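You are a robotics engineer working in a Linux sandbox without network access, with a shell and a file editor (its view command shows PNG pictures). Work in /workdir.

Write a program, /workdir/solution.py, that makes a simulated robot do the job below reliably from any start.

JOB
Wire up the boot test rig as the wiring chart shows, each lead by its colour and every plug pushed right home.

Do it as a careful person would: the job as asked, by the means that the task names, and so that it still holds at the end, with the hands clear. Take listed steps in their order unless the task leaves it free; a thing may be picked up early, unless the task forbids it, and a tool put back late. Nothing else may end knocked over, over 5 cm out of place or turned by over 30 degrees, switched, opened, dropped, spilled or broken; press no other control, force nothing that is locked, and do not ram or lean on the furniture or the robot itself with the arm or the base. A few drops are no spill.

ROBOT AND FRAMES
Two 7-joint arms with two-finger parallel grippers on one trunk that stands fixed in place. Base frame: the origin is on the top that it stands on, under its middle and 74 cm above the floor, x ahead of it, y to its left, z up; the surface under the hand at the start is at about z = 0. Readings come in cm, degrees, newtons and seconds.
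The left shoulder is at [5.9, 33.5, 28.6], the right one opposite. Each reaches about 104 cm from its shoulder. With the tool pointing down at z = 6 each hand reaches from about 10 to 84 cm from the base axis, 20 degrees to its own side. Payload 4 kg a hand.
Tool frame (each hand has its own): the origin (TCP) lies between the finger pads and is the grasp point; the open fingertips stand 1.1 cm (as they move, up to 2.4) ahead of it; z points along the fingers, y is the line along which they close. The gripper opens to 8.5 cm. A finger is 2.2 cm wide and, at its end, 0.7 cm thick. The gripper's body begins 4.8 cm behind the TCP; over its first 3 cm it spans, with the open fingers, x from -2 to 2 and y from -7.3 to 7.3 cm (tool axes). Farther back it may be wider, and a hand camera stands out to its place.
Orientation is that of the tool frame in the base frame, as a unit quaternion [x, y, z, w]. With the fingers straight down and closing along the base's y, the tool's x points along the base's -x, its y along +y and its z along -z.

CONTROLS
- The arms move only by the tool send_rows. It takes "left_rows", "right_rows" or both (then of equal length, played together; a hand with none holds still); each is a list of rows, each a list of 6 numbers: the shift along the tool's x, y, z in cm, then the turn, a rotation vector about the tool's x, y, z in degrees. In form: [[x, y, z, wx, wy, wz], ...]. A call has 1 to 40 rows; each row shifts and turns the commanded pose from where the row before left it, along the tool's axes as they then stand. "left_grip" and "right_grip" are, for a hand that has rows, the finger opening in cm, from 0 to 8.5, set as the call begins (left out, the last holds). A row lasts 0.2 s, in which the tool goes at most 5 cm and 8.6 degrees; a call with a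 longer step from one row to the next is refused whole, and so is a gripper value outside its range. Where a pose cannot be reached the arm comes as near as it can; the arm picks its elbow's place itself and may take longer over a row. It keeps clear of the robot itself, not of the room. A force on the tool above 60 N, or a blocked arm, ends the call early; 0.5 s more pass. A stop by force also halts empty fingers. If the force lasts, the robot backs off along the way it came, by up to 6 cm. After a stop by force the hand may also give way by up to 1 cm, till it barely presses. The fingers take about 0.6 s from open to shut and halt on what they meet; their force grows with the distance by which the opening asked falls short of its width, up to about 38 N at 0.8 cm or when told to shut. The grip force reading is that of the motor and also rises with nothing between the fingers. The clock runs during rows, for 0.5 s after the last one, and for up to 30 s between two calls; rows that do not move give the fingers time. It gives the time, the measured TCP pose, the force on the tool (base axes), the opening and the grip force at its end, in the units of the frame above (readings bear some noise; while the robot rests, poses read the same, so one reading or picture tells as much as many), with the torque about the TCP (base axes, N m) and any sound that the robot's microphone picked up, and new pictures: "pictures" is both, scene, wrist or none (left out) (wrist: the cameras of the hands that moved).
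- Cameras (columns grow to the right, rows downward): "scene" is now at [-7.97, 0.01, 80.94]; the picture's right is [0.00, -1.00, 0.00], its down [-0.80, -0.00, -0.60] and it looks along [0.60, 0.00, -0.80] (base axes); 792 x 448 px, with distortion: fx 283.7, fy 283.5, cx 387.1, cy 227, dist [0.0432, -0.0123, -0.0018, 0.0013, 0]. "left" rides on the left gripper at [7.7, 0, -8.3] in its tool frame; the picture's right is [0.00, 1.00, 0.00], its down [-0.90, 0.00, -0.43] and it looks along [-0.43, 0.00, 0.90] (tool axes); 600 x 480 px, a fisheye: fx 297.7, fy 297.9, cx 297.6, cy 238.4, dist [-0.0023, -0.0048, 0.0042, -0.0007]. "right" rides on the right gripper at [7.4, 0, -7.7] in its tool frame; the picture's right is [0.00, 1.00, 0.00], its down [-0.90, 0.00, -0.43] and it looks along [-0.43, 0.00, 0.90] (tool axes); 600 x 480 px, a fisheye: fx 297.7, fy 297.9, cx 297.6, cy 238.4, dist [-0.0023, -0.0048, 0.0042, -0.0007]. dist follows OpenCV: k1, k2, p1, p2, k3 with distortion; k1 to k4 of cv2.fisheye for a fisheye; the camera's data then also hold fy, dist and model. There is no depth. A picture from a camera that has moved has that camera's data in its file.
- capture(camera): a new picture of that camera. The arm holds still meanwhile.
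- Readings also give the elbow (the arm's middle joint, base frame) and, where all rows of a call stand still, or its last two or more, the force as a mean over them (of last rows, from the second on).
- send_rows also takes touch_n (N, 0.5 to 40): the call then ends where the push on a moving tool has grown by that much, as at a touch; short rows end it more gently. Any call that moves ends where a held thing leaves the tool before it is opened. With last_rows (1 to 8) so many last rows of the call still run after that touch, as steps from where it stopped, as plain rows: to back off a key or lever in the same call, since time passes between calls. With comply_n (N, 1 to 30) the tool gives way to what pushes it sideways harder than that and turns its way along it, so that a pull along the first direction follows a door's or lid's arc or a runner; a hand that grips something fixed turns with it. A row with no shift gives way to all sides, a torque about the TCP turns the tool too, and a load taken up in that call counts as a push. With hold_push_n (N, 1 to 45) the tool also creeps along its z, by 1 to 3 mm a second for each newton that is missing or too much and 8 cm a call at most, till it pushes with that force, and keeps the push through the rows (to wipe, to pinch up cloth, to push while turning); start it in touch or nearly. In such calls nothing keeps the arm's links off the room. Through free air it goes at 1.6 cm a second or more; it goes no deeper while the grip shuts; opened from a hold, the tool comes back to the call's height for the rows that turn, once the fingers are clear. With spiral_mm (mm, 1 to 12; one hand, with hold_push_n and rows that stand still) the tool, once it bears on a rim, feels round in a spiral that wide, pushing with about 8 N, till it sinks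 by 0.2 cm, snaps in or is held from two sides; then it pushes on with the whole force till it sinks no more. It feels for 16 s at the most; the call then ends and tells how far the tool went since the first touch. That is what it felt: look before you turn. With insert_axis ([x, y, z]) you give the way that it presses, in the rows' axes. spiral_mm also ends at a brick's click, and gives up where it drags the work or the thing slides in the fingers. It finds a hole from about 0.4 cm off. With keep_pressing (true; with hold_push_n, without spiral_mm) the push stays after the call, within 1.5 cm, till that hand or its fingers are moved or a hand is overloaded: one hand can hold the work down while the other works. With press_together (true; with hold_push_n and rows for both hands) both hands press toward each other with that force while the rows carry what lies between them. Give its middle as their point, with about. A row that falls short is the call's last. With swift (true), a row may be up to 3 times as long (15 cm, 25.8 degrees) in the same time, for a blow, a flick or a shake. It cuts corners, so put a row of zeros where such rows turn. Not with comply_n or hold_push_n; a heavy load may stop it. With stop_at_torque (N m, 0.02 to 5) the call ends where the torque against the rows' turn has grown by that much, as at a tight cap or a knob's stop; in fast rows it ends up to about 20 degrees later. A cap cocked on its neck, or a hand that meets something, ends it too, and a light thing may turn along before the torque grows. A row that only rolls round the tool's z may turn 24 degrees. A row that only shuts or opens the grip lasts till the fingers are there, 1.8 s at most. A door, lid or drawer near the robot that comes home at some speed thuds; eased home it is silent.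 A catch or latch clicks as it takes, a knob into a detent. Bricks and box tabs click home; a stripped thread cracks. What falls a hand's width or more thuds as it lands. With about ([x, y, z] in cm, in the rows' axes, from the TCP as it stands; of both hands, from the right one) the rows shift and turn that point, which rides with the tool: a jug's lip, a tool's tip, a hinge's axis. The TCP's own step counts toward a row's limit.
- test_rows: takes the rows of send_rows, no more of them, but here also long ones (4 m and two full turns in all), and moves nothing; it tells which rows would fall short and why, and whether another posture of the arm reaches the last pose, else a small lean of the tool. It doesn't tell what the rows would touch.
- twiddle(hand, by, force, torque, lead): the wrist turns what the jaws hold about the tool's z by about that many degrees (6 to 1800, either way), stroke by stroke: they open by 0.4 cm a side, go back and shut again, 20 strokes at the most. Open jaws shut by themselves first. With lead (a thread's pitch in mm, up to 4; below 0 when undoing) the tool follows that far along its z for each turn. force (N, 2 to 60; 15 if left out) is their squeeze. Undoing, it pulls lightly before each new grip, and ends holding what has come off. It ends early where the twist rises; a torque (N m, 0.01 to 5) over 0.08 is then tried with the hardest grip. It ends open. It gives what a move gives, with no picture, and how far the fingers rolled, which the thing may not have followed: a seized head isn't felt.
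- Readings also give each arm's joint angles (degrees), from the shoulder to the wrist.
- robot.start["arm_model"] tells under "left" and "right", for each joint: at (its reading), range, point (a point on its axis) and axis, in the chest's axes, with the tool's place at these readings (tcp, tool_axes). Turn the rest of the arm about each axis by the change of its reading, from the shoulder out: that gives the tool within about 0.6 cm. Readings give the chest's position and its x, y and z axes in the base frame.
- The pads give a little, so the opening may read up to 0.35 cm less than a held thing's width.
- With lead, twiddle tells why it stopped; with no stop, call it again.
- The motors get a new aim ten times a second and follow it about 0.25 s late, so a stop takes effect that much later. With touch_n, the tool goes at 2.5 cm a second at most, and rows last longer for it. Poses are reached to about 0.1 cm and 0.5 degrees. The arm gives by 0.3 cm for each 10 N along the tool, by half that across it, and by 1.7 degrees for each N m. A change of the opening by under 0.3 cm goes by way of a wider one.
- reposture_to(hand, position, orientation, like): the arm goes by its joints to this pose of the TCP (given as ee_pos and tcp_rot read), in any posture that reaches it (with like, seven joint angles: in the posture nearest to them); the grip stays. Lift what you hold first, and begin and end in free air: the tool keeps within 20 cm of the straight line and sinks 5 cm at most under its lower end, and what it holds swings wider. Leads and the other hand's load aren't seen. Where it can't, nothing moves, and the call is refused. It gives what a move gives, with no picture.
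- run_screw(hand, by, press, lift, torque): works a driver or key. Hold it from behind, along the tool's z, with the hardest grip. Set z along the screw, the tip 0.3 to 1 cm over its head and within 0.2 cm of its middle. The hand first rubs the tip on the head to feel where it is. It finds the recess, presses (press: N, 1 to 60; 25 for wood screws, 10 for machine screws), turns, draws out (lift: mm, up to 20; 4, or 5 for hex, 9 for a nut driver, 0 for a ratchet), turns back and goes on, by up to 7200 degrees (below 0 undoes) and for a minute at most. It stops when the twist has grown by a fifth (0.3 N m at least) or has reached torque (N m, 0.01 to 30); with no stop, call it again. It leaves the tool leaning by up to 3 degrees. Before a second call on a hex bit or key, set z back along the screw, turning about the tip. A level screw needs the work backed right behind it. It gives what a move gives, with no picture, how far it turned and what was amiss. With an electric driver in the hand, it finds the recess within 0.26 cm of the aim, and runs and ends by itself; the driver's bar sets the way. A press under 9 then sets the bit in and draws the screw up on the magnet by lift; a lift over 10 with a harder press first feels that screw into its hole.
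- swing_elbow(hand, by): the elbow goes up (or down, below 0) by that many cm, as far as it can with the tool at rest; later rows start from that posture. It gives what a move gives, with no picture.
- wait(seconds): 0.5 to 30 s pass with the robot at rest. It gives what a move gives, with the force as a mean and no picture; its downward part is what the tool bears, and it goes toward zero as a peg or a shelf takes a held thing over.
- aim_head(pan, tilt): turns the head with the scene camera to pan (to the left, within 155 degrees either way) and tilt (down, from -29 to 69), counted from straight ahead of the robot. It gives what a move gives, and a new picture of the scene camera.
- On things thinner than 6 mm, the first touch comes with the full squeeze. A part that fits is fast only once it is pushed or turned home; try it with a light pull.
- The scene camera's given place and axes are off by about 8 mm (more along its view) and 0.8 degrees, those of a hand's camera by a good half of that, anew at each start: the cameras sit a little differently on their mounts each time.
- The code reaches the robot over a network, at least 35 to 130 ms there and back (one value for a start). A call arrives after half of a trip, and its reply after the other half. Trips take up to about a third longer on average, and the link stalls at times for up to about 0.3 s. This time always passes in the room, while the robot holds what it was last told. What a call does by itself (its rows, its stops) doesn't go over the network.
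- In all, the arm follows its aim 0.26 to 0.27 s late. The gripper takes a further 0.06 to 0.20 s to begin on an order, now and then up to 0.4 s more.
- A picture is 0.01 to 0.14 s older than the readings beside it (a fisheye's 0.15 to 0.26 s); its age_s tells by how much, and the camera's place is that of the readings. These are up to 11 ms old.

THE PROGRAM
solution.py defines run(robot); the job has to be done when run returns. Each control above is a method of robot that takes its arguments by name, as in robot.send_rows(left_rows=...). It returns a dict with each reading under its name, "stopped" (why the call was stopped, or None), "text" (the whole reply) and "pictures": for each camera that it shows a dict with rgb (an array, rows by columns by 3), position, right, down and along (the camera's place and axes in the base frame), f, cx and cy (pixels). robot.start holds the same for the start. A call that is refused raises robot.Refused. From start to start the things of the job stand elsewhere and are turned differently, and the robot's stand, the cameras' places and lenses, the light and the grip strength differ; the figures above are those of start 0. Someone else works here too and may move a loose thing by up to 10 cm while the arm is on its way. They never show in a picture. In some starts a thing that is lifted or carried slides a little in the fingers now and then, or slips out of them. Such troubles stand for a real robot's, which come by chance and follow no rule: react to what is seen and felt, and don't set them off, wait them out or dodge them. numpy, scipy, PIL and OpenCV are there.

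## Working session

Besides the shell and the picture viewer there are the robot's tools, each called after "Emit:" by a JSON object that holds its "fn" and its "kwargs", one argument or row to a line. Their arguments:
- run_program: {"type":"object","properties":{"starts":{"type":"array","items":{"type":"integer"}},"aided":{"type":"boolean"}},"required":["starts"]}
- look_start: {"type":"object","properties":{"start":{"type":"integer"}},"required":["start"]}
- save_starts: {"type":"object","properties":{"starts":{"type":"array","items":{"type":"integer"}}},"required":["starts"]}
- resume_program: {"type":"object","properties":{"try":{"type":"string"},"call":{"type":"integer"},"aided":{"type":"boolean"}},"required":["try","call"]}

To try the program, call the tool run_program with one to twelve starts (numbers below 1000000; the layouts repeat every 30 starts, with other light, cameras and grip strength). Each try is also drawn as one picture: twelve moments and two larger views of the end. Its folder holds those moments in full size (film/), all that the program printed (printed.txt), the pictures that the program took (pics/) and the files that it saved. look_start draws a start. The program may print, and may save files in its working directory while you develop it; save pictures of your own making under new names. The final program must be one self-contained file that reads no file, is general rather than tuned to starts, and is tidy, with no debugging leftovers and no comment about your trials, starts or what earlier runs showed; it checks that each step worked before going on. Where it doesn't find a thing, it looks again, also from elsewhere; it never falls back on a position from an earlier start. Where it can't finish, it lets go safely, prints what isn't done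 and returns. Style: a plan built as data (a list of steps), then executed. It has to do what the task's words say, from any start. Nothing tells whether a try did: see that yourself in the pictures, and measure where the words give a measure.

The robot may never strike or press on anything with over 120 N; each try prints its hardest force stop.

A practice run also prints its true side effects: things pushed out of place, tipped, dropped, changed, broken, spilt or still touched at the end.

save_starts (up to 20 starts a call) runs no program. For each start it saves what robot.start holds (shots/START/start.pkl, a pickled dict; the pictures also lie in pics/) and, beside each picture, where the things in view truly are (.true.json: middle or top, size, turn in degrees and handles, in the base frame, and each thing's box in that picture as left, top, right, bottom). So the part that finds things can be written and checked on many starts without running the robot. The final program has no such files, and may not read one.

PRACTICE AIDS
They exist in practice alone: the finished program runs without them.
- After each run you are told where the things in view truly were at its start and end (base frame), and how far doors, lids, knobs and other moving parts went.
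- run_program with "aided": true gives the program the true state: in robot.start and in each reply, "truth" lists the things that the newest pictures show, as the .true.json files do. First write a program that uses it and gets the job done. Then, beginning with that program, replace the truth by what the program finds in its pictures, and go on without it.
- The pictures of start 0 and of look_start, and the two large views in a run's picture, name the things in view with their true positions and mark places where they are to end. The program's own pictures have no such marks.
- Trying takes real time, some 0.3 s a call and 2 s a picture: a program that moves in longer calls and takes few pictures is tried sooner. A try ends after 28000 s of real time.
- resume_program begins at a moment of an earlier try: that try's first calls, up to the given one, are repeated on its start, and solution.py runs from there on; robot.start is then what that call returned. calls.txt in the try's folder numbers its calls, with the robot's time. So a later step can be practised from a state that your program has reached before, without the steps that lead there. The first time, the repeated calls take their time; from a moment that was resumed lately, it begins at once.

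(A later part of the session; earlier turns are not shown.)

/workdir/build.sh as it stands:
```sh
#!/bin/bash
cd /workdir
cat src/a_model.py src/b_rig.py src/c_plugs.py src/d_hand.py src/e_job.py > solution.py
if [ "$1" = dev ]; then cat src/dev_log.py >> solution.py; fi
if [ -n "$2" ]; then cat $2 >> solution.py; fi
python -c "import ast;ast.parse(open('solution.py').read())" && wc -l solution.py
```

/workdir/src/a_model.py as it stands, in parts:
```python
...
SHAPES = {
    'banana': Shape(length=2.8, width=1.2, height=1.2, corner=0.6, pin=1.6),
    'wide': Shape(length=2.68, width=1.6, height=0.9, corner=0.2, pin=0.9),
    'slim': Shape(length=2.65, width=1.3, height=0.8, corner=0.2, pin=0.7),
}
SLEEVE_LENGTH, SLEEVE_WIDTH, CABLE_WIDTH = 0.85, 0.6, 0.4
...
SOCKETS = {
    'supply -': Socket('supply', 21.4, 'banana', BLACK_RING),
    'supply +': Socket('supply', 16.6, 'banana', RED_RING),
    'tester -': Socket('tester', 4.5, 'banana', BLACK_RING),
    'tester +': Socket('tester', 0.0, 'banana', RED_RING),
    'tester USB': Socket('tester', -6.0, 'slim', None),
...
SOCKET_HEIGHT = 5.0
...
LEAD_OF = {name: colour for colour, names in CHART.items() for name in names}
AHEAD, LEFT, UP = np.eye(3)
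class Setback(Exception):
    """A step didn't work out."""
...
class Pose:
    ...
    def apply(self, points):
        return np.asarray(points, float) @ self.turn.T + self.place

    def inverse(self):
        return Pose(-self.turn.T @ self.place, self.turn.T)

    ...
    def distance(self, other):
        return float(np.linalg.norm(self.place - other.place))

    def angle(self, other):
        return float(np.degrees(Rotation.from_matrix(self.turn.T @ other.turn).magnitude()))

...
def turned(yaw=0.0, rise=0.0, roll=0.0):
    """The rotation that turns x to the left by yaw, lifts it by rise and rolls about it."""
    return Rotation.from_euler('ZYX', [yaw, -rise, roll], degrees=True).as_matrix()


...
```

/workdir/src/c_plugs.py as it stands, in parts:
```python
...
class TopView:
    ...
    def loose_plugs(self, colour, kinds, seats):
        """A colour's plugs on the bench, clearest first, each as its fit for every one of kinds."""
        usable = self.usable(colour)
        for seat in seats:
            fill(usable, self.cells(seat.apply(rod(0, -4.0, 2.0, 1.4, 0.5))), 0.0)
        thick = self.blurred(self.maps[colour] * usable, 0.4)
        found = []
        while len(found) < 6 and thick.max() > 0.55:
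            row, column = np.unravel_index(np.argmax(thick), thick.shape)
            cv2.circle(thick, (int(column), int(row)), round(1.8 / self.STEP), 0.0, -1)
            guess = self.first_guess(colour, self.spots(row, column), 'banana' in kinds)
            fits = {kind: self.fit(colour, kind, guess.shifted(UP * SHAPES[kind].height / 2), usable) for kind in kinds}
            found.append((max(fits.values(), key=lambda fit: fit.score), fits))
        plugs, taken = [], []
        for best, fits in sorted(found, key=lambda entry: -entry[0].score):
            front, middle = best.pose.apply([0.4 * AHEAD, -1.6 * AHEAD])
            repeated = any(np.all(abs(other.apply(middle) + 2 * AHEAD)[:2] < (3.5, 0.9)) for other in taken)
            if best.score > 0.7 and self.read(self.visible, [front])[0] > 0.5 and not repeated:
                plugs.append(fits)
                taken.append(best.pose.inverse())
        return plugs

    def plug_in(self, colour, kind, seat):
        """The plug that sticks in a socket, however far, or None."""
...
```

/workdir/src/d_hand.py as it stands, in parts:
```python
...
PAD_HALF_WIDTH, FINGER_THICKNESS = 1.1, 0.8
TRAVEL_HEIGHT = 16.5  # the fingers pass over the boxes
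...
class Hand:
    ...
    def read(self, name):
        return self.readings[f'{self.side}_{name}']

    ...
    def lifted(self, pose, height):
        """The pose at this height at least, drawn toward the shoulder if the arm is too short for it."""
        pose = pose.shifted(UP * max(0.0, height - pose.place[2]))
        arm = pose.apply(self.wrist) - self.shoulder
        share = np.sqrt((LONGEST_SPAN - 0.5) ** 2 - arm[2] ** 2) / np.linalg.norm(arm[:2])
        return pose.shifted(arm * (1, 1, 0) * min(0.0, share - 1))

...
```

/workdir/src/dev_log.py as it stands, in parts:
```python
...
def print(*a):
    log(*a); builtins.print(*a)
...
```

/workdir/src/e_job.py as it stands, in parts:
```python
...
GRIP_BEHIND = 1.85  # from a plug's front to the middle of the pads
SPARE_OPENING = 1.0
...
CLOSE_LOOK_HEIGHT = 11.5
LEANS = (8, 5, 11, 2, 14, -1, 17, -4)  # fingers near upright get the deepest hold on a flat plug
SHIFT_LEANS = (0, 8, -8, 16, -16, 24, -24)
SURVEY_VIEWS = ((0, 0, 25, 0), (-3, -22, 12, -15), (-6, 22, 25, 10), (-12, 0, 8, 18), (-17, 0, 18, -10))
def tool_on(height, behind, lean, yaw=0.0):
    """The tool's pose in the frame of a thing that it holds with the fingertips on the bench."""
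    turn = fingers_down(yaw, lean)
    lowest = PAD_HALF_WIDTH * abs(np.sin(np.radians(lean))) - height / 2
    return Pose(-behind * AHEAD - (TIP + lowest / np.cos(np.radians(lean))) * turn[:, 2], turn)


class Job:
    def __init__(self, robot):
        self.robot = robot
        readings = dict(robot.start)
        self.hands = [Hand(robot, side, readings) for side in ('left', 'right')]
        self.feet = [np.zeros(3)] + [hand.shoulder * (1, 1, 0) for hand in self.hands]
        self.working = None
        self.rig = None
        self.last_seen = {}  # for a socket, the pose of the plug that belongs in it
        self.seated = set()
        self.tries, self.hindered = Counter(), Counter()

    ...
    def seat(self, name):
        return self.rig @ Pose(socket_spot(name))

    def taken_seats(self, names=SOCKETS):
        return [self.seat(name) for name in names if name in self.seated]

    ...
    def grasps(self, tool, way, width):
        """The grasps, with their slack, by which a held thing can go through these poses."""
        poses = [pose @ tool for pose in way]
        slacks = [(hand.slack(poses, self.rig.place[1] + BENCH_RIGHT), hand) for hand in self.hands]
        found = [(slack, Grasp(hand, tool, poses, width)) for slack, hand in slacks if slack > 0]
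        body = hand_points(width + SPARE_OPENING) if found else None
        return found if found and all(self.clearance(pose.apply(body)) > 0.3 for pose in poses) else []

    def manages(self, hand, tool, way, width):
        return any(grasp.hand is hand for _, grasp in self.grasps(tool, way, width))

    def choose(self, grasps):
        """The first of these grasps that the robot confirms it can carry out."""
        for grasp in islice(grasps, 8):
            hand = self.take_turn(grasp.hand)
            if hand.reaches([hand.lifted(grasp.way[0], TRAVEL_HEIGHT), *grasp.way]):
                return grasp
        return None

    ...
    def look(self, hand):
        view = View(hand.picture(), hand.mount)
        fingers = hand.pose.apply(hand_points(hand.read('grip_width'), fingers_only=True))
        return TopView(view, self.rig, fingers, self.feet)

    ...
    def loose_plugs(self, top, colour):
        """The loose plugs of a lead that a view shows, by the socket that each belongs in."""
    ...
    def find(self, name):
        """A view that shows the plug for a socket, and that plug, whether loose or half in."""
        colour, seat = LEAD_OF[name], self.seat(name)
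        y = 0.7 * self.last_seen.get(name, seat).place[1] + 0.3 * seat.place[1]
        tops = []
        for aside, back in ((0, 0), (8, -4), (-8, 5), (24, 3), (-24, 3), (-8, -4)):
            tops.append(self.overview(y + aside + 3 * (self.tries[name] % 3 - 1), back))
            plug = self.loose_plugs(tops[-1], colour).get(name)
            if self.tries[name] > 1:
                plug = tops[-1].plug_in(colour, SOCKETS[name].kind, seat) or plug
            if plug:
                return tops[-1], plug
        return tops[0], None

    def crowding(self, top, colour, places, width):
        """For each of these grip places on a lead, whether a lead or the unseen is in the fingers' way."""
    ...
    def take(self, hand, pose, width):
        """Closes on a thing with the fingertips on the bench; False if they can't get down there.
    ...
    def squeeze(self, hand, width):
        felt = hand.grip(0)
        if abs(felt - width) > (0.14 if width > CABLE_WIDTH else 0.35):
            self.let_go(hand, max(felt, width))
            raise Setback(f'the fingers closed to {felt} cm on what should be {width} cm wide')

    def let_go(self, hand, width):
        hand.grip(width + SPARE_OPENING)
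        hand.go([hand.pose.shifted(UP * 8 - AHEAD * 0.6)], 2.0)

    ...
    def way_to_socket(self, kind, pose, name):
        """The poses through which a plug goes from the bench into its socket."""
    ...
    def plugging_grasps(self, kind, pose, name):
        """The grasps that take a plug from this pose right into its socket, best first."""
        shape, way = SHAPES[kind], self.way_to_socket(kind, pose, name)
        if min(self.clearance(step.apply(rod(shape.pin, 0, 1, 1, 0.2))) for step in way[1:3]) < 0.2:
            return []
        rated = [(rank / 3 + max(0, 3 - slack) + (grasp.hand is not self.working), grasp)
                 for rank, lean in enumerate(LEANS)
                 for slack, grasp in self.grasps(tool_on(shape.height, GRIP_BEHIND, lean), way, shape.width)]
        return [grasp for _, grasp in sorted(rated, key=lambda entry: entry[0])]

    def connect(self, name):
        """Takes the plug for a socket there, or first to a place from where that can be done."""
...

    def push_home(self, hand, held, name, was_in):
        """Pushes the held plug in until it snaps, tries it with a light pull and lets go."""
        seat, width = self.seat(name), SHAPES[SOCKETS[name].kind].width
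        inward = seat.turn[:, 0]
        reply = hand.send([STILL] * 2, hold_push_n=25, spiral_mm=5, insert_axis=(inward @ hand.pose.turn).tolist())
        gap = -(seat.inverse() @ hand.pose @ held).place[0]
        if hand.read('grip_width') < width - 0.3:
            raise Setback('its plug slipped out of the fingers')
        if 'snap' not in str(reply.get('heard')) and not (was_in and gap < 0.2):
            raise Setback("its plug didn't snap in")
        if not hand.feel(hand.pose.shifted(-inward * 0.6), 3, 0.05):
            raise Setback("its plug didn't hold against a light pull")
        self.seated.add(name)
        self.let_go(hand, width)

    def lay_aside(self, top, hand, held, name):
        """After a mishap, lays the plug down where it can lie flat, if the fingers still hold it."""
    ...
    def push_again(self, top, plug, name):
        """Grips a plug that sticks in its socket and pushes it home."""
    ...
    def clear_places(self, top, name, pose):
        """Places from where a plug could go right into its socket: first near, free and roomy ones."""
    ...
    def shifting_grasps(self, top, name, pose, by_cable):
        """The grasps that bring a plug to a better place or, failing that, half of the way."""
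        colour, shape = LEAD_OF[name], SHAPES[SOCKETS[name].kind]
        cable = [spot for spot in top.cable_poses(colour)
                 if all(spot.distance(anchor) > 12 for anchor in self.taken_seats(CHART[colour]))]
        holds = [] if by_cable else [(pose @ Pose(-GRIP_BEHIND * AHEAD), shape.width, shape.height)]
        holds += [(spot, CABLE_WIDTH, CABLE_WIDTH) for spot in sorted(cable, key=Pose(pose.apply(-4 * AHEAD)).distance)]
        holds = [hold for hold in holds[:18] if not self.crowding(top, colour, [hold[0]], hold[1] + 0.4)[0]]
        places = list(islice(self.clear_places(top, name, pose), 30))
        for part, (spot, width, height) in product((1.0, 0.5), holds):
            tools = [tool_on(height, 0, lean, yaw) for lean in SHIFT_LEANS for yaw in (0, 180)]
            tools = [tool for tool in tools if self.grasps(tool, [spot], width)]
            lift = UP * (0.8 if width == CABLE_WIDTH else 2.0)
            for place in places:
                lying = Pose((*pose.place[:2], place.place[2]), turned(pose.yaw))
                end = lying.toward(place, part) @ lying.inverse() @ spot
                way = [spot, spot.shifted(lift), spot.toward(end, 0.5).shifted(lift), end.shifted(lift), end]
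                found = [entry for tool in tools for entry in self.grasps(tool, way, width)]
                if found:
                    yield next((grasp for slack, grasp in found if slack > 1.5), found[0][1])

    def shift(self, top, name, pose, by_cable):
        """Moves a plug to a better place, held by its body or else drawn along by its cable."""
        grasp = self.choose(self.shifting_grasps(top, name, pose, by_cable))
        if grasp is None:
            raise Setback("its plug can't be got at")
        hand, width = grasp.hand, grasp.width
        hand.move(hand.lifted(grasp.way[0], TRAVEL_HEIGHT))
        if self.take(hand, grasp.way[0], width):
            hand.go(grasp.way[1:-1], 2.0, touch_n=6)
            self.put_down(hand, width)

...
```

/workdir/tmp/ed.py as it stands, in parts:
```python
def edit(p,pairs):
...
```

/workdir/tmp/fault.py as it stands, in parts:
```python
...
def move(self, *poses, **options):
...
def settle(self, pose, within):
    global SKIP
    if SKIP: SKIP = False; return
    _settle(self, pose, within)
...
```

```bash
cd /workdir && cat src/dev_log.py tmp/off.py tmp/fault.py tmp/stat.sh && ls runs/017_start70 runs/019_start67 | head -40 && grep -n -i "squeeze\|grip" runs/019_start67/log.txt | head -30
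```

```text
# ---- development logging (not part of the final program)
import pickle, time as _time, traceback
np.set_printoptions(suppress=True, precision=2, linewidth=200)
import builtins
_LOG = open('log.txt', 'w', buffering=1)
def log(*a): builtins.print(*a, file=_LOG)
def print(*a):
    log(*a); builtins.print(*a)
FRONT = {'banana': 1.0, 'wide': 1.33, 'slim': 1.43}
COUNT = [0, 0]
LAST = {}
_send = Hand.send
def _true(truth, colour=None):
    out = []
    for t in truth or []:
        w = t['name'].split()
        if w[-1] == 'plug' and colour in (None, w[0]):
            turn = turned(t['yaw'] + 90)
            out.append((w[0], w[1], Pose(np.array(t['centre']) + turn[:, 0] * FRONT[w[1]], turn), t))
    return out
def send(self, rows, grip=None, **options):
    reply = _send(self, rows, grip, **options)
    COUNT[1] += 1
    if options.get('pictures'):
        COUNT[0] += 1
        p = reply['pictures'][self.side]
        p['truth'] = LAST['truth'] = reply.get('truth'); p['n'] = COUNT[0]
        pickle.dump(dict(pic=p, side=self.side, tool=(self.pose.place, self.pose.turn), width=self.read('grip_width'), time=reply['time'],
                         mount=self.mount and (self.mount.place, self.mount.turn), rig=JOB.rig and (JOB.rig.place, JOB.rig.turn), seated=set(JOB.seated)), open(f'snap_{COUNT[0]:03d}.pkl', 'wb'))
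    P = self.pose
    note = ''
    if JOB.rig and self.side == 'right' and self.read('elbow')[1] < JOB.rig.place[1] + BENCH_RIGHT + 9: note += f' ELBOW {self.read("elbow")}'
    if reply['stopped']: note += ' STOP ' + reply['stopped'][:70]
    if reply.get('heard'): note += f' HEARD {reply["heard"]}'
    if 'hold_push_n' in options: note += ' TEXT ' + reply['text'][:260].replace('\n', ' | ')
    if options.get('pictures'): note += f' SNAP {COUNT[0]}'
    log(f'      . {reply["time"]:6.1f} {self.side[0]} n{len(rows)} {P.place} yaw {(P.yaw % 360) - 180:.0f} w {self.read("grip_width")} F {np.array(self.read("force"))} q {np.round(self.read("joint angles")).astype(int)}{note}')
    return reply
Hand.send = send
def _wrap(cls, name, show=None):
    inner = getattr(cls, name)
    def outer(self, *args, **kw):
        log(f'   > {name}', *[a for a in args if isinstance(a, (str, float, bool))], *[f'{k}={v}' for k, v in kw.items() if isinstance(v, (str, float, bool))], getattr(self, 'side', ''))
        t0 = _time.process_time()
        out = inner(self, *args, **kw)
        if show: show(self, args, out)
        if _time.process_time() - t0 > 5: log(f'   < {name} cpu {_time.process_time() - t0:.1f}')
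        return out
    setattr(cls, name, outer)
def _err(colour, plug):
    T = sorted(_true(LAST.get('truth'), colour), key=lambda t: t[2].distance(plug.pose))
    if not T: return ''
    e = T[0][2].inverse() @ plug.pose
    return f'true {T[0][1]} err {e.place} {e.yaw:.1f} tilt {T[0][3].get("tilt")}'
def _plugs(self, args, out):
    for name, plug in out.items():
        log(f'     plug {name} {plug.kind} {plug.pose.place} {plug.pose.yaw:.0f} score {plug.score:.2f}', _err(LEAD_OF[name], plug))
def _in(self, args, out):
    log('     in socket', args[0], out and (round(out.score, 2), round(out.pose.distance(args[2]), 2), _err(args[0], out)))
_wrap(Job, 'loose_plugs', _plugs)
_wrap(TopView, 'plug_in', _in)
_wrap(Job, 'survey', lambda self, args, out: log('     rig', self.rig.place, self.rig.yaw))
_wrap(Job, 'socket_order', lambda self, args, out: log('     order', out))
_wrap(Job, 'take', lambda self, args, out: log('     took', out, 'aim', args[1].place))
for _name in ('connect', 'push_home', 'lay_aside', 'push_again', 'shift', 'inspect', 'steady', 'overview', 'scan'): _wrap(Job, _name)
_wrap(Hand, 'park')
_init = Job.__init__
def init(self, robot):
    global JOB
    JOB = self
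    _init(self, robot)
Job.__init__ = init
import pickle,sys,glob,time
for f in ('a_model','b_rig','c_plugs','d_hand','e_job'): exec(open(f'src/{f}.py').read())
np.set_printoptions(precision=2,suppress=True,linewidth=200)
class FakeRobot:
    start=pickle.load(open('shots/0/start.pkl','rb'))
    class Refused(Exception): pass
def job_at(f):
    d=pickle.load(open(f,'rb'))
    job=Job(FakeRobot()); job.rig=Pose(*d['rig']); job.seated=set(d['seated'])
    v=View(d['pic'],Pose(*d['mount'])); tool=Pose(*d['tool'])
    top=TopView(v,job.rig,tool.apply(hand_points(d['width'],True)),job.feet)
    return job,top

# ---- fault injection
import random
FAULTED = set()
RNG = random.Random()
_connect = Job.connect
def connect(self, name):
    global NAME
    NAME = name
    return _connect(self, name)
Job.connect = connect
_move = Hand.move
def move(self, *poses, **options):
    if options.get('touch_n') == 10 and NAME not in FAULTED:
        FAULTED.add(NAME)
        RNG.seed(NAME + str(round(JOB.rig.place[0], 2)))
        r = RNG.random()
        if r < 0.5:
            k = RNG.choice([2, 3, 4, 5])
            _move(self, *poses[:k], **options)
            self.grip(3.5); self.grip(0)
            raise Setback(f'FAULT dropped at {k}')
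        if r < 0.75:
            _move(self, *poses, **options)
            _move(self, self.pose.shifted(UP * 0.9 + LEFT * 0.6))
            global SKIP
            SKIP = True
            print('FAULT off aim', NAME)
            return
    return _move(self, *poses, **options)
Hand.move = move
SKIP = False
_settle = Hand.settle
def settle(self, pose, within):
    global SKIP
    if SKIP: SKIP = False; return
    _settle(self, pose, within)
Hand.settle = settle
cd /workdir; rm -f tmp/top_*.png
A=("$@"); [ ${#A[@]} = 0 ] && A=(runs/008_start1 runs/014* runs/015*)
printf '%s/snap*\n' "${A[@]}" | xargs -P2 -I{} sh -c 'python tmp/tp.py "{}" > tmp/o_$(echo "{}" | cut -d/ -f2).txt'
cat $(for a in "${A[@]}"; do echo tmp/o_$(basename $a).txt; done) > tmp/o.txt
grep -E 'FALSE|KIND|MISSED' tmp/o.txt
python - <<'PY'
import re,numpy as np,collections
np.set_printoptions(precision=2,suppress=True)
by=collections.defaultdict(list)
for l in open('/workdir/tmp/o.txt'):
    m=re.match(r"(\S+) (\d+) ok (\w+) (\w+) (\{.*\}) \[(.*?)\] (\S+) h(\d+) a(\d+)",l)
    if m:
        sc=eval(m[5]); e=list(map(float,m[6].split())); mg=sc[m[4]]-max([v for k,v in sc.items() if k!=m[4]] or [0])
        by[m[3],m[4]].append([sc[m[4]],mg,*e,float(m[7])])
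for k,v in sorted(by.items()):
    v=np.array(v); print(k,len(v),*[f'{n} {np.percentile(v[:,i],[0,5,50,95,100])}' for i,n in enumerate(['score','margin','x','y','yaw'])])
PY
runs/017_start70:
calls.txt
film
film.png
log.txt
pics
printed.txt
snap_001.pkl
snap_002.pkl
snap_003.pkl
snap_004.pkl
snap_005.pkl
snap_006.pkl
snap_007.pkl
snap_008.pkl
snap_009.pkl
snap_010.pkl
snap_011.pkl
snap_012.pkl
snap_013.pkl
snap_014.pkl
snap_015.pkl
snap_016.pkl
snap_017.pkl
snap_018.pkl
snap_019.pkl
snap_020.pkl
snap_021.pkl
snap_022.pkl
snap_023.pkl
snap_024.pkl
snap_025.pkl
snap_026.pkl
snap_027.pkl
snap_028.pkl
snap_029.pkl
snap_030.pkl
snap_031.pkl
snap_032.pkl
snap_033.pkl
89:      .   99.3 l n2 [38.2  12.11  6.98] yaw -0 w 1.19 F [-1.2  0.8 -0.7] q [ 22  31 -17 120  24  29 122] STOP stopped in row 2 (left hand): it sank and bears again, or is held from HEARD snap TEXT time: 99.3 | left_ee_pos: [38.2, 12.11, 6.98] | left_tcp_rot: [0.002, 0.999, 0.002, 0.035] | left_force: [-1.2, 0.8, -0.7] | left_mean force: [-7.39, -0.48, 1.59] | left_torque: [0.01, 0.01, 0.04] | left_grip_width: 1.19 | left_grasp_force: 40.8 | left_joint angles: [22.0, 31
136:      .  150.7 l n2 [37.99 -4.54  6.97] yaw -0 w 1.13 F [-1.1 -0.3 -1. ] q [ 44  40 -15 100  25  40 106] STOP stopped in row 2 (left hand): it sank and bears again, or is held from HEARD snap TEXT time: 150.7 | left_ee_pos: [37.99, -4.54, 6.97] | left_tcp_rot: [0.001, 0.998, 0.005, 0.064] | left_force: [-1.1, -0.3, -1.0] | left_mean force: [-7.0, 0.01, 0.31] | left_torque: [-0.04, 0.12, -0.01] | left_grip_width: 1.13 | left_grasp_force: 41.2 | left_joint angles: [43.7,
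185:      .  205.5 l n2 [37.82 -0.01  7.08] yaw -1 w 1.16 F [ 0.2 -0.1 -0.9] q [ 36  38 -21 108  35  37 100] STOP stopped in row 2 (left hand): it sank and bears again, or is held from HEARD snap TEXT time: 205.5 | left_ee_pos: [37.82, -0.01, 7.08] | left_tcp_rot: [0.005, 0.997, 0.008, 0.077] | left_force: [0.2, -0.1, -0.9] | left_mean force: [-13.43, 0.11, 1.96] | left_torque: [-0.01, -0.04, -0.03] | left_grip_width: 1.16 | left_grasp_force: 40.9 | left_joint angles: [36.
296:      .  343.6 l n2 [38.14 16.92  7.02] yaw -0 w 1.14 F [-0.9  0.5  0.2] q [  4  32 -32 125  40  29 114] STOP stopped in row 2 (left hand): it sank and bears again, or is held from HEARD snap TEXT time: 343.6 | left_ee_pos: [38.14, 16.92, 7.02] | left_tcp_rot: [0.004, 0.999, -0.004, 0.038] | left_force: [-0.9, 0.5, 0.2] | left_mean force: [-7.67, -0.78, 1.78] | left_torque: [0.01, -0.02, 0.03] | left_grip_width: 1.14 | left_grasp_force: 41.0 | left_joint angles: [4.2, 
354:      .  421.9 l n2 [ 38.1  -21.67   7.28] yaw -0 w 1.58 F [-1.8  1.1  0.1] q [ 50  59 -28  60  31  67 102] STOP stopped in row 2 (left hand): it sank and bears again, or is held from HEARD snap TEXT time: 421.9 | left_ee_pos: [38.1, -21.67, 7.28] | left_tcp_rot: [0.0, 0.999, 0.011, 0.033] | left_force: [-1.8, 1.1, 0.1] | left_mean force: [-9.21, 1.26, 1.22] | left_torque: [-0.04, -0.05, 0.03] | left_grip_width: 1.58 | left_grasp_force: 41.4 | left_joint angles: [49.7, 59
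462:      .  550.0 l n2 [ 37.85 -10.15   7.38] yaw -0 w 0.0 F [ 0.3 -0.3  0.2] q [ 36  49 -37  90  44  53  89] STOP stopped in row 2 (left hand): the held thing left the tool; the comman TEXT time: 550.0 | left_ee_pos: [37.85, -10.15, 7.38] | left_tcp_rot: [0.001, 0.998, 0.0, 0.069] | left_force: [0.3, -0.3, 0.2] | left_mean force: [-5.29, 0.88, 1.03] | left_torque: [0.02, 0.01, 0.01] | left_grip_width: 0.0 | left_grasp_force: 32.9 | left_joint angles: [35.7, 48.8
517:      .  630.1 r n2 [ 37.49 -37.7    8.13] yaw 0 w 1.59 F [-8.5  0.3 -3. ] q [-44  38 -56 125  51  47 133] TEXT time: 630.1 | left_ee_pos: [50.06, 34.95, 52.94] | left_tcp_rot: [-0.257, 0.958, 0.033, 0.126] | left_force: [0.5, 0.2, -0.9] | left_mean force: [0.03, 0.07, 0.07] | left_torque: [0.0, 0.0, -0.03] | left_grip_width: 3.01 | left_grasp_force: 0.2 | left_joint angles: [-7.4, 12.
549:      .  669.2 r n2 [ 38.43 -38.49   7.14] yaw 0 w 1.62 F [-1.5 -0.2 -0.7] q [-48  45 -59 121  51  52 137] STOP stopped in row 2 (right hand): it sank and bears again, or is held fro HEARD snap TEXT time: 669.2 | left_ee_pos: [50.06, 34.96, 52.94] | left_tcp_rot: [-0.257, 0.958, 0.033, 0.126] | left_force: [0.6, -0.1, 0.0] | left_mean force: [-0.01, -0.17, -0.13] | left_torque: [0.03, -0.01, 0.06] | left_grip_width: 3.01 | left_grasp_force: 0.0 | left_joint angles: [-7.4
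605:      .  756.4 l n2 [ 38.18 -26.5    7.38] yaw -0 w 1.28 F [-1.6  1.   0.9] q [ 54  67 -30  42  31  78 106] STOP stopped in row 2 (left hand): it sank and bears again, or is held from HEARD snap TEXT time: 756.4 | left_ee_pos: [38.18, -26.5, 7.38] | left_tcp_rot: [0.002, 1.0, 0.017, 0.021] | left_force: [-1.6, 1.0, 0.9] | left_mean force: [-8.92, 1.61, 1.39] | left_torque: [-0.07, 0.0, 0.01] | left_grip_width: 1.28 | left_grasp_force: 41.2 | left_joint angles: [54.2, 66.9
658:      .  801.5 r n2 [ 37.8  -10.49   7.38] yaw 0 w 0.01 F [-0.3  0.1  0.1] q [ 25  30 -18 121  32  28 111] STOP stopped in row 2 (right hand): the held thing left the tool; the comma TEXT time: 801.5 | left_ee_pos: [50.01, 34.98, 53.0] | left_tcp_rot: [-0.257, 0.958, 0.036, 0.126] | left_force: [0.5, 0.0, -0.3] | left_mean force: [-0.41, 0.28, 0.05] | left_torque: [0.0, 0.02, 0.0] | left_grip_width: 3.02 | left_grasp_force: 0.1 | left_joint angles: [-7.2, 12.5
716:      .  878.1 r n2 [ 37.86 -10.49   7.31] yaw -0 w 0.0 F [ 0.2 -0.6 -0.3] q [ 10  36 -41 121  53  36  90] STOP stopped in row 2 (right hand): the held thing left the tool; the comma TEXT time: 878.1 | left_ee_pos: [50.01, 35.01, 53.0] | left_tcp_rot: [-0.256, 0.958, 0.035, 0.126] | left_force: [0.4, -0.4, 0.3] | left_mean force: [-0.01, -0.02, 0.09] | left_torque: [0.0, -0.02, -0.02] | left_grip_width: 2.99 | left_grasp_force: 0.1 | left_joint angles: [-5.3, 
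913:      . 1074.3 r n2 [ 37.24 -11.07   7.01] yaw -0 w 1.1 F [-7.6 -0.5  3.3] q [ 21  32 -24 123  39  28 103] TEXT time: 1074.3 | left_ee_pos: [50.08, 34.97, 53.0] | left_tcp_rot: [-0.258, 0.958, 0.034, 0.124] | left_force: [0.3, 0.0, 0.2] | left_mean force: [0.02, 0.01, 0.02] | left_torque: [0.0, 0.01, -0.05] | left_grip_width: 2.96 | left_grasp_force: 0.0 | left_joint angles: [-4.3, 12.
```

```bash
cd /workdir && sed -n 60,90p runs/019_start67/log.txt | cut -c1-260; sed -n 40,60p runs/017_start31/printed.txt | cut -c1-260
```

```text
     plug supply - banana [35.28 22.75  0.6 ] -13 score 0.98 true banana err [ 0.01 -0.02  0.  ] -0.0 tilt 90
     plug tester - banana [33.25 14.01  0.6 ] -14 score 0.97 true banana err [0.07 0.06 0.  ] -1.1 tilt 90
   > loose_plugs red 
     plug supply + banana [33.13 -0.05  0.6 ] 15 score 0.95 true banana err [0.08 0.09 0.  ] 0.7 tilt 90
     plug tester + banana [35.43 -8.67  0.6 ] 17 score 0.79 true banana err [0.1  0.16 0.  ] 2.7 tilt 90
   > loose_plugs blue 
     plug tester USB slim [25.51 -4.46  0.4 ] -0 score 1.00 true slim err [-0.02 -0.01 -0.1 ] 1.6 tilt 88
   > loose_plugs white 
   > socket_order 
     order ['supply +', 'tester +', 'tester -', 'supply -', 'meter OUT', 'tester USB', 'charger 5V', 'meter IN']
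   > connect supply + 
   > overview 3.598124082131351 
      .   71.8 l n4 [38.85  3.72 17.03] yaw -0 w 2.65 F [ 0.5 -0.5  0.1] q [ 19  40 -26  83   4  76 137]
      .   73.4 l n1 [38.85  3.62 16.93] yaw -0 w 2.65 F [0.3 0.  0.5] q [ 19  40 -26  83   4  76 137] SNAP 14
   > loose_plugs red 
     plug supply + banana [33.15 -0.1   0.6 ] 14 score 0.99 true banana err [0.09 0.03 0.  ] 0.3 tilt 90
     plug tester + banana [35.4 -8.8  0.6] 14 score 0.97 true banana err [0.05 0.05 0.  ] 0.1 tilt 90
      .   75.7 l n7 [31.23 -0.66 11.58] yaw 14 w 2.22 F [-0.5  0.9 -0.1] q [ 51  28 -10 110  19  41  92]
      .   76.5 l n1 [31.23 -0.66 11.62] yaw 14 w 2.22 F [ 0.2 -1.  -0.6] q [ 51  28 -10 110  19  41  92] SNAP 15
   > take 1.2 
      .   78.4 l n5 [31.03 -0.35  3.9 ] yaw 14 w 2.22 F [ 0.2 -0.4 -0.6] q [ 55  37  -5 115  24  28  85]
      .   79.2 l n1 [31.13 -0.58  3.92] yaw 14 w 2.22 F [0.5 0.6 0.1] q [ 54  37  -6 114  24  29  86]
      .   80.8 l n5 [31.19 -0.68  2.87] yaw 14 w 2.22 F [ 0.7  0.  -0.6] q [ 55  39  -5 114  25  27  84]
      .   81.8 l n1 [31.19 -0.67  2.86] yaw 14 w 1.4 F [0.6 0.4 0.3] q [ 56  39  -5 114  25  27  84]
      .   83.6 l n6 [31.17 -0.64  2.56] yaw 14 w 1.4 F [0.2 0.5 0.5] q [ 56  39  -5 114  25  26  84] STOP stopped in row 6 (left hand): the force on the tool changed by as much
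      .   84.8 l n1 [31.18 -0.65  2.56] yaw 14 w 1.19 F [-0.4  0.7  0. ] q [ 56  39  -5 114  25  26  84]
     took True aim [31.15 -0.57  2.49]
      .   94.5 l n14 [35.87 12.14  6.95] yaw 0 w 1.19 F [0.4 0.  0.3] q [ 30  28 -11 126  28  22 114]
   > push_home supply + was_in=False 
      .   99.3 l n2 [38.2  12.11  6.98] yaw -0 w 1.19 F [-1.2  0.8 -0.7] q [ 22  31 -17 120  24  29 122] STOP stopped in row 2 (left hand): it sank and bears again, or is held from HEARD snap TEXT time: 99.3 | left_ee_pos: [38.2, 12.11, 6.98] | left_tcp_rot: [
      .  101.0 l n12 [38.2  12.11  6.98] yaw -0 w 1.19 F [ 0.8 -0.6 -0.4] q [ 22  31 -17 120  24  29 122] STOP stopped in row 5 (left hand): the force on the tool changed by as much
```

```bash
cd /workdir && cat > tmp/rise.py <<'EOF'
import re,glob,numpy as np,collections
rows=[]
for f in sorted(glob.glob('runs/01[4-9]*/log.txt')+glob.glob('runs/01[4-6]*/printed.txt')):
    L=open(f).read().split('\n')
    def parse(l):
        m=re.match(r'\s+\.\s+(\S+) (\w) n(\d+) \[(.*?)\] yaw \S+ w (\S+) F \[(.*?)\]',l)
        return m and (float(m[1]),np.array(m[4].split(),float),float(m[5]),np.array(m[6].split(),float))
    w=None
    for i,l in enumerate(L):
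        if '> take' in l: w=float(l.split()[2])
        if 'took True' in l:
            a,b=parse(L[i-2]),parse(L[i-1])
            if not a or not b: continue
            res=''
            for k in L[i:i+12]:
                if 'TEXT' in k: res='snap' if 'HEARD snap' in k else 'FAIL'; break
                if '> overview' in k: break
            rows.append((w,round(b[1][2]-a[1][2],2),b[2],b[3][2],res,f.split('/')[1],b[0]))
for w in (0.4,1.2,1.3,1.6):
    r=[x for x in rows if x[0]==w]
    print(w,len(r),'rise',np.percentile([x[1] for x in r],[0,5,50,95,100]),'width',np.percentile([x[2] for x in r],[0,5,50,95,100]),'Fz',np.percentile([x[3] for x in r],[0,5,50,95,100]))
    for x in r:
        if w>0.5 and (abs(x[1])>0.05 or x[4]=='FAIL'): print('   ',x)
EOF
python tmp/rise.py
```

```text
0.4 32 rise [-0.02 -0.01  0.    0.01  0.01] width [0.19   0.1955 0.28   0.6    0.6   ] Fz [-1.3  -0.98  0.05  0.89  1.4 ]
1.2 170 rise [-0.03   -0.0055  0.      0.02    0.06  ] width [1.12 1.14 1.18 1.22 1.24] Fz [-1.2   -0.6    0.3    1.155  2.   ]
    (1.2, np.float64(0.06), 1.14, np.float64(0.2), '', '017_start49', 354.1)
    (1.2, np.float64(0.0), 1.24, np.float64(0.1), 'FAIL', '019_start62', 205.5)
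    (1.2, np.float64(0.01), 1.19, np.float64(0.8), 'FAIL', '019_start69', 84.1)
    (1.2, np.float64(0.0), 1.19, np.float64(0.2), 'FAIL', '019_start75', 87.9)
1.3 96 rise [-0.01  0.    0.01  0.03  0.29] width [1.18  1.245 1.29  1.34  1.35 ] Fz [-1.2   -0.525  0.45   1.675  6.2  ]
    (1.3, np.float64(0.0), 1.34, np.float64(0.6), 'FAIL', '017_start70', 469.0)
    (1.3, np.float64(0.0), 1.33, np.float64(-0.1), 'FAIL', '017_start70', 541.7)
    (1.3, np.float64(0.02), 1.32, np.float64(1.1), 'FAIL', '017_start70', 599.2)
    (1.3, np.float64(0.01), 1.29, np.float64(0.8), 'FAIL', '019_start60', 313.9)
    (1.3, np.float64(0.29), 1.18, np.float64(5.9), '', '019_start67', 512.9)
    (1.3, np.float64(0.24), 1.19, np.float64(5.1), 'FAIL', '019_start67', 538.1)
    (1.3, np.float64(0.24), 1.21, np.float64(6.2), 'FAIL', '019_start67', 792.9)
    (1.3, np.float64(0.23), 1.23, np.float64(5.7), 'FAIL', '019_start67', 865.3)
    (1.3, np.float64(0.0), 1.18, np.float64(0.1), 'FAIL', '019_start67', 1049.9)
    (1.3, np.float64(0.01), 1.29, np.float64(-0.2), 'FAIL', '019_start86', 352.1)
1.6 99 rise [-0.02  -0.001  0.01   0.03   0.04 ] width [1.56 1.57 1.6  1.62 1.62] Fz [-0.7  -0.21  0.5   1.5   4.  ]
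    (1.6, np.float64(0.01), 1.57, np.float64(0.5), 'FAIL', '019_start60', 236.3)
    (1.6, np.float64(0.03), 1.59, np.float64(1.7), 'FAIL', '019_start67', 605.3)
    (1.6, np.float64(0.01), 1.61, np.float64(0.9), 'FAIL', '019_start69', 333.9)
    (1.6, np.float64(0.02), 1.62, np.float64(-0.2), 'FAIL', '019_start69', 468.5)
    (1.6, np.float64(0.02), 1.58, np.float64(1.1), 'FAIL', '019_start86', 452.1)
    (1.6, np.float64(0.02), 1.57, np.float64(0.1), 'FAIL', '019_start86', 577.3)
```

```bash
cd /workdir && awk '/connect tester USB/{f=1} f' runs/017_start70/log.txt | grep -v "^      \. .*n[0-9]* \[.*q \[[^]]*\]$" | cut -c1-250 | head -90
```

```text
   > connect tester USB 
   > overview 4.710923267928742 
      .  457.5 r n1 [33.89  4.61 16.85] yaw 0 w 2.63 F [0.5 1.3 0.6] q [ 20  48 -47  80  16  76 116] SNAP 28
   > loose_plugs blue 
     plug tester USB slim [26.34 15.92  0.4 ] 38 score 0.99 true slim err [ 0.03  0.01 -0.3 ] -5.6 tilt 82
      .  461.9 r n1 [24.79 14.66 11.5 ] yaw 39 w 2.31 F [-0.3 -0.8  0.3] q [ 44  43 -44  95  44  53 113] SNAP 29
   > take 1.3 
      .  468.0 r n7 [24.88 14.55  2.55] yaw 42 w 1.61 F [-0.9 -0.2  0.4] q [ 47  51 -37 100  53  41 108] STOP stopped in row 7 (right hand): the force on the tool changed by as muc
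     took True aim [24.87 14.57  2.49]
   > push_home tester USB 
      .  495.8 r n2 [32.85  4.47  7.44] yaw -1 w 1.34 F [-5.3  2.5 -1.4] q [ 30  42 -37 104  36  43  94] TEXT time: 495.8 | left_ee_pos: [50.06, 34.87, 53.0] | left_tcp_rot: [-0.256, 0.958, 0.033, 0.126] | left_force: [-0.4, -0.4, 0.0] | left_mean fo
   > give_back tester USB 
      .  507.1 r n5 [24.82 14.55  2.54] yaw 42 w 1.34 F [-0.8  0.2  0.1] q [ 47  51 -38 100  54  42 107] STOP stopped in row 5 (right hand): the force on the tool changed by as muc
Plug blue into tester USB: its plug didn't snap in and stopped 0.2 cm short
   > steady 
   > connect tester USB 
   > overview 15.467647302397358 
   > park right
      .  523.6 l n1 [33.9  15.56 17.  ] yaw 0 w 2.62 F [-0.6  1.   0. ] q [  4  29 -29 104   4  67 146] SNAP 30
   > loose_plugs blue 
     plug tester USB slim [25.85 16.03  0.4 ] 45 score 0.99 true slim err [-0.09  0.19 -0.3 ] -3.0 tilt 82
   > plug_in blue slim 
     in socket blue None
   > park left
      .  534.5 r n1 [24.04 14.38 11.64] yaw 45 w 2.28 F [-1.  -0.2  0.3] q [ 48  40 -36  97  37  48 124] SNAP 31
   > take 1.3 
      .  540.5 r n6 [24.67 14.78  2.56] yaw 46 w 1.61 F [ 0.8 -0.3  0.6] q [ 52  48 -30 100  45  37 118] STOP stopped in row 6 (right hand): the force on the tool changed by as muc
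     took True aim [24.63 14.7   2.49]
   > push_home tester USB 
      .  569.3 r n2 [33.02  4.48  7.49] yaw -1 w 1.33 F [-2.8 -0.3  1.6] q [ 32  42 -31 101  26  44 103] STOP stopped in row 2 (right hand): it sank and bears again, or is held fro TEXT time: 569.3 | left_ee_pos: [50.05, 34.99, 53.04] | left_tcp_rot:
   > give_back tester USB 
Plug blue into tester USB: its plug didn't snap in and stopped 0.2 cm short
   > steady 
   > connect tester USB 
   > overview 9.72183143835959 
      .  588.4 r n1 [33.94  9.78 17.  ] yaw 0 w 2.58 F [ 0.4 -0.9 -0.2] q [ 29  50 -39  70  12  79 117] SNAP 32
   > loose_plugs blue 
     plug tester USB slim [25.77 16.19  0.4 ] 46 score 0.99 true slim err [ 0.04  0.13 -0.3 ] -3.4 tilt 82
   > plug_in blue slim 
     in socket blue None
      .  592.2 r n1 [24.18 14.59 11.53] yaw 46 w 2.27 F [ 0.3 -0.7 -0.5] q [ 47  41 -39  97  39  49 123] SNAP 33
   > take 1.3 
      .  598.2 r n6 [24.48 14.64  2.54] yaw 48 w 1.59 F [-1.5  0.1  1.7] q [ 50  49 -32 100  48  38 118] STOP stopped in row 6 (right hand): the force on the tool changed by as muc
     took True aim [24.49 14.69  2.49]
   > push_home tester USB 
      .  627.0 r n2 [33.06  4.23  7.48] yaw -0 w 1.32 F [-9.6  2.7  1. ] q [ 29  41 -34 105  28  39 102] TEXT time: 627.0 | left_ee_pos: [50.05, 34.99, 53.04] | left_tcp_rot: [-0.258, 0.957, 0.032, 0.126] | left_force: [-0.1, -0.1, -0.1] | left_mean 
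      .  628.1 r n12 [33.04  4.22  7.47] yaw -0 w 1.32 F [-0.3  2.1 -0.6] q [ 29  40 -34 106  29  38 102] STOP stopped in row 2 (right hand): the force on the tool changed by as muc
   > connect meter IN 
   > overview -16.815667087269635 
      .  633.5 r n1 [ 34.05 -16.92  16.86] yaw 0 w 2.58 F [ 0.   0.1 -0.2] q [ -8  34 -45 104  12  69 138] SNAP 34
   > loose_plugs white 
     plug charger 5V wide [ 22.59 -26.51   0.45] -35 score 0.98 true wide err [-0.03  0.04 -0.05] 0.2 tilt 90
     plug meter IN slim [ 27.76 -19.13   0.4 ] -35 score 0.97 true slim err [-0.   -0.02  0.  ] 0.3 tilt 90
   > park right
      .  643.7 l n1 [ 25.99 -17.76  11.48] yaw -35 w 2.32 F [ 0.1 -0.9  0.1] q [ 50  44 -36  88  38  53 115] SNAP 35
   > take 1.3 
      .  649.8 l n6 [ 25.95 -17.89   2.54] yaw -35 w 1.66 F [0.  0.3 0.9] q [ 53  52 -30  92  44  43 109] STOP stopped in row 5 (left hand): the force on the tool changed by as much
     took True aim [ 25.95 -17.89   2.49]
   > push_home meter IN 
      .  662.8 l n2 [ 32.91 -11.43   7.31] yaw -1 w 1.33 F [-1.7  0.3  0.1] q [ 44  46 -28  90  32  51  95] STOP stopped in row 2 (left hand): it sank and bears again, or is held from HEARD snap TEXT time: 662.8 | left_ee_pos: [32.91, -11.43, 7.31] |
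      .  664.4 l n12 [ 32.9  -11.43   7.3 ] yaw -1 w 1.33 F [0.6 0.4 0.6] q [ 44  46 -28  90  32  51  95] STOP stopped in row 5 (left hand): the force on the tool changed by as much
   > connect charger 5V 
   > overview -25.599375317673378 
   > park left
      .  675.5 r n1 [ 33.91 -25.44  17.05] yaw -6 w 2.62 F [0.2 0.4 0.4] q [ -8  24 -23 110   2  66 158] SNAP 36
   > loose_plugs white 
     plug charger 5V wide [ 22.55 -26.59   0.45] -43 score 0.97 true wide err [-0.1  -0.07 -0.05] 0.3 tilt 90
   > shift charger 5V by_cable=False 
   > park right
   > take 1.6 
      .  696.1 l n6 [ 21.67 -25.78   2.63] yaw -43 w 1.88 F [-0.1  1.   1.1] q [ 61  72 -35  44  25  84 139] STOP stopped in row 6 (left hand): the force on the tool changed by as much
     took True aim [ 21.64 -25.75   2.57]
      .  703.1 l n4 [ 25.53 -25.49   2.63] yaw -0 w 1.6 F [-0.1  0.   0.9] q [ 53  67 -31  55  15  69 106] STOP stopped in row 4 (left hand): the force on the tool changed by as much
   < shift cpu 5.8
Plug white into charger 5V: its plug lay out of reach
   > steady 
   > connect charger 5V 
   > overview -22.65712789525791 
   > park left
      .  716.5 r n1 [ 33.88 -22.78  17.07] yaw -3 w 2.61 F [ 0.  -0.8  0.2] q [ -5  26 -26 109   3  67 155] SNAP 37
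   > loose_plugs white 
     plug charger 5V wide [ 26.99 -26.17   0.45] -31 score 0.97 true wide err [-0.05 -0.01 -0.05] -0.2 tilt 90
   > plug_in white wide 
     in socket white None
   > park right
      .  726.0 l n1 [ 25.55 -25.19  11.44] yaw -31 w 2.6 F [-0.4 -0.2 -0.8] q [ 56  56 -35  61  29  71 123] SNAP 38
   > take 1.6 
      .  732.1 l n6 [ 25.39 -25.2    2.42] yaw -32 w 1.89 F [-0.1 -0.1  0.8] q [ 57  62 -33  65  32  61 121] STOP stopped in row 6 (left hand): the force on the tool changed by as much
     took True aim [ 25.33 -25.17   2.38]
   > push_home charger 5V 
```

```bash
cd /workdir && cat tmp/snap.py; cat runs/017_start70/printed.txt | cut -c1-200; sed -n 225,236p runs/017_start70/calls.txt | cut -c1-200
```

```text
import sys,pickle,cv2,numpy as np
# usage: snap.py run out cols crop(x0,y0,x1,y1) scale n...
run,out,cols,crop,scale=sys.argv[1:6]; cols=int(cols); scale=float(scale); x0,y0,x1,y1=map(int,crop.split(','))
ims=[]
for n in sys.argv[6:]:
    r=run
    if ':' in n: r,n=n.split(':')
    d=pickle.load(open(f'runs/{r}/snap_{int(n):03d}.pkl','rb')); im=np.ascontiguousarray(d['pic']['rgb'][y0:y1,x0:x1,::-1])
    im=cv2.resize(im,None,fx=scale,fy=scale,interpolation=cv2.INTER_CUBIC); cv2.putText(im,f'{r[:3]}:{n}',(3,14),0,0.5,(0,255,255),1); ims.append(im)
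while len(ims)%cols: ims.append(np.zeros_like(ims[0]))
cv2.imwrite(out,np.vstack([np.hstack(ims[i:i+cols]) for i in range(0,len(ims),cols)]))
Plug red into supply +: its plug lay out of reach
Plug black into tester -: its plug lay out of reach
Plug black into supply -: its plug lay out of reach
Plug black into supply -: its plug lay out of reach
Plug blue into tester USB: its plug didn't snap in and stopped 0.2 cm short
Plug blue into tester USB: its plug didn't snap in and stopped 0.2 cm short
Plug white into charger 5V: its plug lay out of reach
All eight plugs are home.
225 452.2 s send_rows
226 453.4 s send_rows
227 455.0 s send_rows
228 455.1 s test_rows
229 456.7 s send_rows
230 457.5 s send_rows
231 457.8 s test_rows
232 461.1 s send_rows
233 461.9 s send_rows
234 463.6 s send_rows
235 465.0 s send_rows
236 466.0 s send_rows
```

```bash
cd /workdir && cp -r src src_bak_$(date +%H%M) && cat tmp/ed.py && cat > tmp/e1.py <<'EOF'
import sys; sys.path.insert(0,'tmp')
from ed import edit
edit('src/c_plugs.py',[("front, middle = best.pose.apply([0.4 * AHEAD, -1.6 * AHEAD])","front, middle = best.pose.apply([-0.2 * AHEAD, -1.6 * AHEAD])")])
edit('src/e_job.py',[
("SHIFT_LEANS =","ROLLS = (0, 14, -14)  # a twisted cable may keep a flat plug tipped to either side\nSHIFT_LEANS ="),
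("self.tries, self.hindered = Counter(), Counter()","self.tries, self.hindered, self.misgrips = Counter(), Counter(), Counter()\n        self.tried_holds = []"),
("""            plug = self.loose_plugs(tops[-1], colour).get(name)
            if self.tries[name] > 1:
                plug = tops[-1].plug_in(colour, SOCKETS[name].kind, seat) or plug
            if plug:
                return tops[-1], plug
""","""            plugs = [self.loose_plugs(tops[-1], colour).get(name),
                     self.tries[name] > 1 and tops[-1].plug_in(colour, SOCKETS[name].kind, seat)]
            if any(plugs):
                return tops[-1], max(filter(None, plugs), key=lambda plug: plug.score)
"""),
("""        felt = hand.grip(0)
        if abs(felt - width) > (0.14 if width > CABLE_WIDTH else 0.35):
            self.let_go(hand, max(felt, width))
            raise Setback(f'the fingers closed to {felt} cm on what should be {width} cm wide')
""","""        \"\"\"Shuts the fingers; a plug that rolls on edge between them reads narrow and lifts the hand.\"\"\"
        height = hand.pose.place[2]
        felt = hand.grip(0)
        if abs(felt - width) > (0.14 if width > CABLE_WIDTH else 0.35) or hand.pose.place[2] - height > 0.13:
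            self.let_go(hand, max(felt, width))
            raise Setback(f"the fingers didn't get a square hold (they closed to {felt} cm)")
"""),
("""        rated = [(rank / 3 + max(0, 3 - slack) + (grasp.hand is not self.working), grasp)
                 for rank, lean in enumerate(LEANS)
                 for slack, grasp in self.grasps(tool_on(shape.height, GRIP_BEHIND, lean), way, shape.width)]
""","""        depth = shape.height - 2 * abs(pose.turn[2, 1]) * (FINGER_THICKNESS + shape.corner)  # less if it is tipped
        rated = [(rank / 3 + max(0, 3 - slack) + (grasp.hand is not self.working), grasp)
                 for rank, lean in enumerate(LEANS)
                 for slack, grasp in self.grasps(tool_on(depth, GRIP_BEHIND, lean), way, shape.width)]
"""),
(("    def connect(self, name):","    def push_home("),
'''    def connect(self, name):
        """Takes the plug for a socket there, or first to a place from where that can be done."""
        self.tries[name] += 1
        colour, kind = LEAD_OF[name], SOCKETS[name].kind
        shape = SHAPES[kind]
        top, plug = self.find(name)
        if plug is None:
            self.shift(top, name, self.last_seen.get(name, self.seat(name)), by_cable=True)
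            raise Setback('its plug is nowhere to be seen')
        if plug.pose.place[2] > SOCKET_HEIGHT / 2:
            return self.push_again(top, plug, name)
        tipping = tipped(shape, 0 if kind == 'banana' else ROLLS[self.misgrips[name] % len(ROLLS)])
        grasp = self.choose(self.plugging_grasps(kind, plug.pose @ tipping, name))
        if grasp is None:
            self.shift(top, name, plug.pose, by_cable=False)
            raise Setback('its plug lay out of reach')
        hand = grasp.hand
        close, pose = self.look_closely(grasp, colour, plug)
        wary = self.hindered[name] < 2
        crowded = wary and self.crowding(close, colour, [pose @ Pose(-GRIP_BEHIND * AHEAD)], shape.width)[0]
        try:
            if not crowded and self.take(hand, pose @ tipping @ grasp.tool, shape.width):
                held = Pose((hand.pose.inverse() @ pose @ tipping).place * (1, 0, 1), grasp.tool.turn.T)
                return self.plug_up(top, close, hand, held, name)
        except Setback:
            self.misgrips[name] += 1
            raise
        self.hindered[name] += 1
        self.shift(top, name, pose, by_cable=True)
        raise Setback("something lay in the fingers' way")

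    def look_closely(self, grasp, colour, plug):
        """A view from right over a plug, and the plug's pose in it."""
        hand = grasp.hand
        hand.move(*(hand.lifted(grasp.way[0], height) for height in (TRAVEL_HEIGHT, CLOSE_LOOK_HEIGHT)),
                  grip=grasp.width + SPARE_OPENING)
        close = self.look(hand)
        for fits in close.loose_plugs(colour, [plug.kind], self.taken_seats()):
            pose = fits[plug.kind].pose
            if pose.distance(plug.pose) < 1.2 and pose.angle(plug.pose) < 12:
                return close, pose
        raise Setback("its plug wasn't where it had been seen")

    def plug_up(self, top, close, hand, held, name):
        """Carries the held plug to its socket, first drawing it back if a lead lies across its pin."""
        kind, pose = SOCKETS[name].kind, hand.pose @ held
        shape, way = SHAPES[kind], self.way_to_socket(kind, pose, name)
        if self.crowding(close, LEAD_OF[name], [pose @ Pose(0.8 * AHEAD)], shape.width)[0]:
            detour = [pose] + self.way_to_socket(kind, pose @ Pose((-shape.pin - 0.8, 0, 0.3)), name)
            way = detour if self.manages(hand, held.inverse(), detour, shape.width) else way
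        try:
            hand.move(*(step @ held.inverse() for step in way[1:-1]), pace=2.0, touch_n=10)
            hand.settle(way[-2] @ held.inverse(), 0.1)
            self.push_home(hand, held, name, was_in=False)
        except Setback:
            self.lay_aside(top, hand, held, name)
            raise

'''),
("class Job:",'''def tipped(shape, roll):
    """A plug's pose when it is tipped onto one of its long edges, in its frame when lying flat."""
    return Pose(UP * (shape.width / 2 - shape.corner) * abs(np.sin(np.radians(roll))), turned(roll=roll))


class Job:'''),
("""        holds = [hold for hold in holds[:18] if not self.crowding(top, colour, [hold[0]], hold[1] + 0.4)[0]]
        places = list(islice(self.clear_places(top, name, pose), 30))
        for part, (spot, width, height) in product((1.0, 0.5), holds):
""","""
        def drawback(choice):
            part, (spot, width, _) = choice
            tried = sum(np.linalg.norm((spot.place - place)[:2]) < 0.8 for place in self.tried_holds)
            return 2 * tried + 3 * self.crowding(top, colour, [spot], width + 0.4)[0] - part

        places = list(islice(self.clear_places(top, name, pose), 30))
        for part, (spot, width, height) in sorted(product((1.0, 0.5), holds[:18]), key=drawback):
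"""),
("""        hand.move(hand.lifted(grasp.way[0], TRAVEL_HEIGHT))
        if self.take(""","""        self.tried_holds.append((grasp.way[0] @ grasp.tool.inverse()).place)
        hand.move(hand.lifted(grasp.way[0], TRAVEL_HEIGHT))
        if self.take("""),
])
EOF
python tmp/e1.py && ./build.sh dev && grep -n "def push_home" -B3 -A3 src/e_job.py
```

```text
def edit(p,pairs):
    s=open(p).read()
    for a,b in pairs:
        if isinstance(a,tuple):
            i=s.index(a[0]); j=s.index(a[1],i); s=s[:i]+b+s[j:]
        else:
            assert s.count(a)==1,(s.count(a),a); s=s.replace(a,b)
    open(p,'w').write(s)
1224 solution.py
297-            self.lay_aside(top, hand, held, name)
298-            raise
299-
300:    def push_home(self, hand, held, name, was_in):
301-        """Pushes the held plug in until it snaps, tries it with a light pull and lets go."""
302-        seat, width = self.seat(name), SHAPES[SOCKETS[name].kind].width
303-        inward = seat.turn[:, 0]
```

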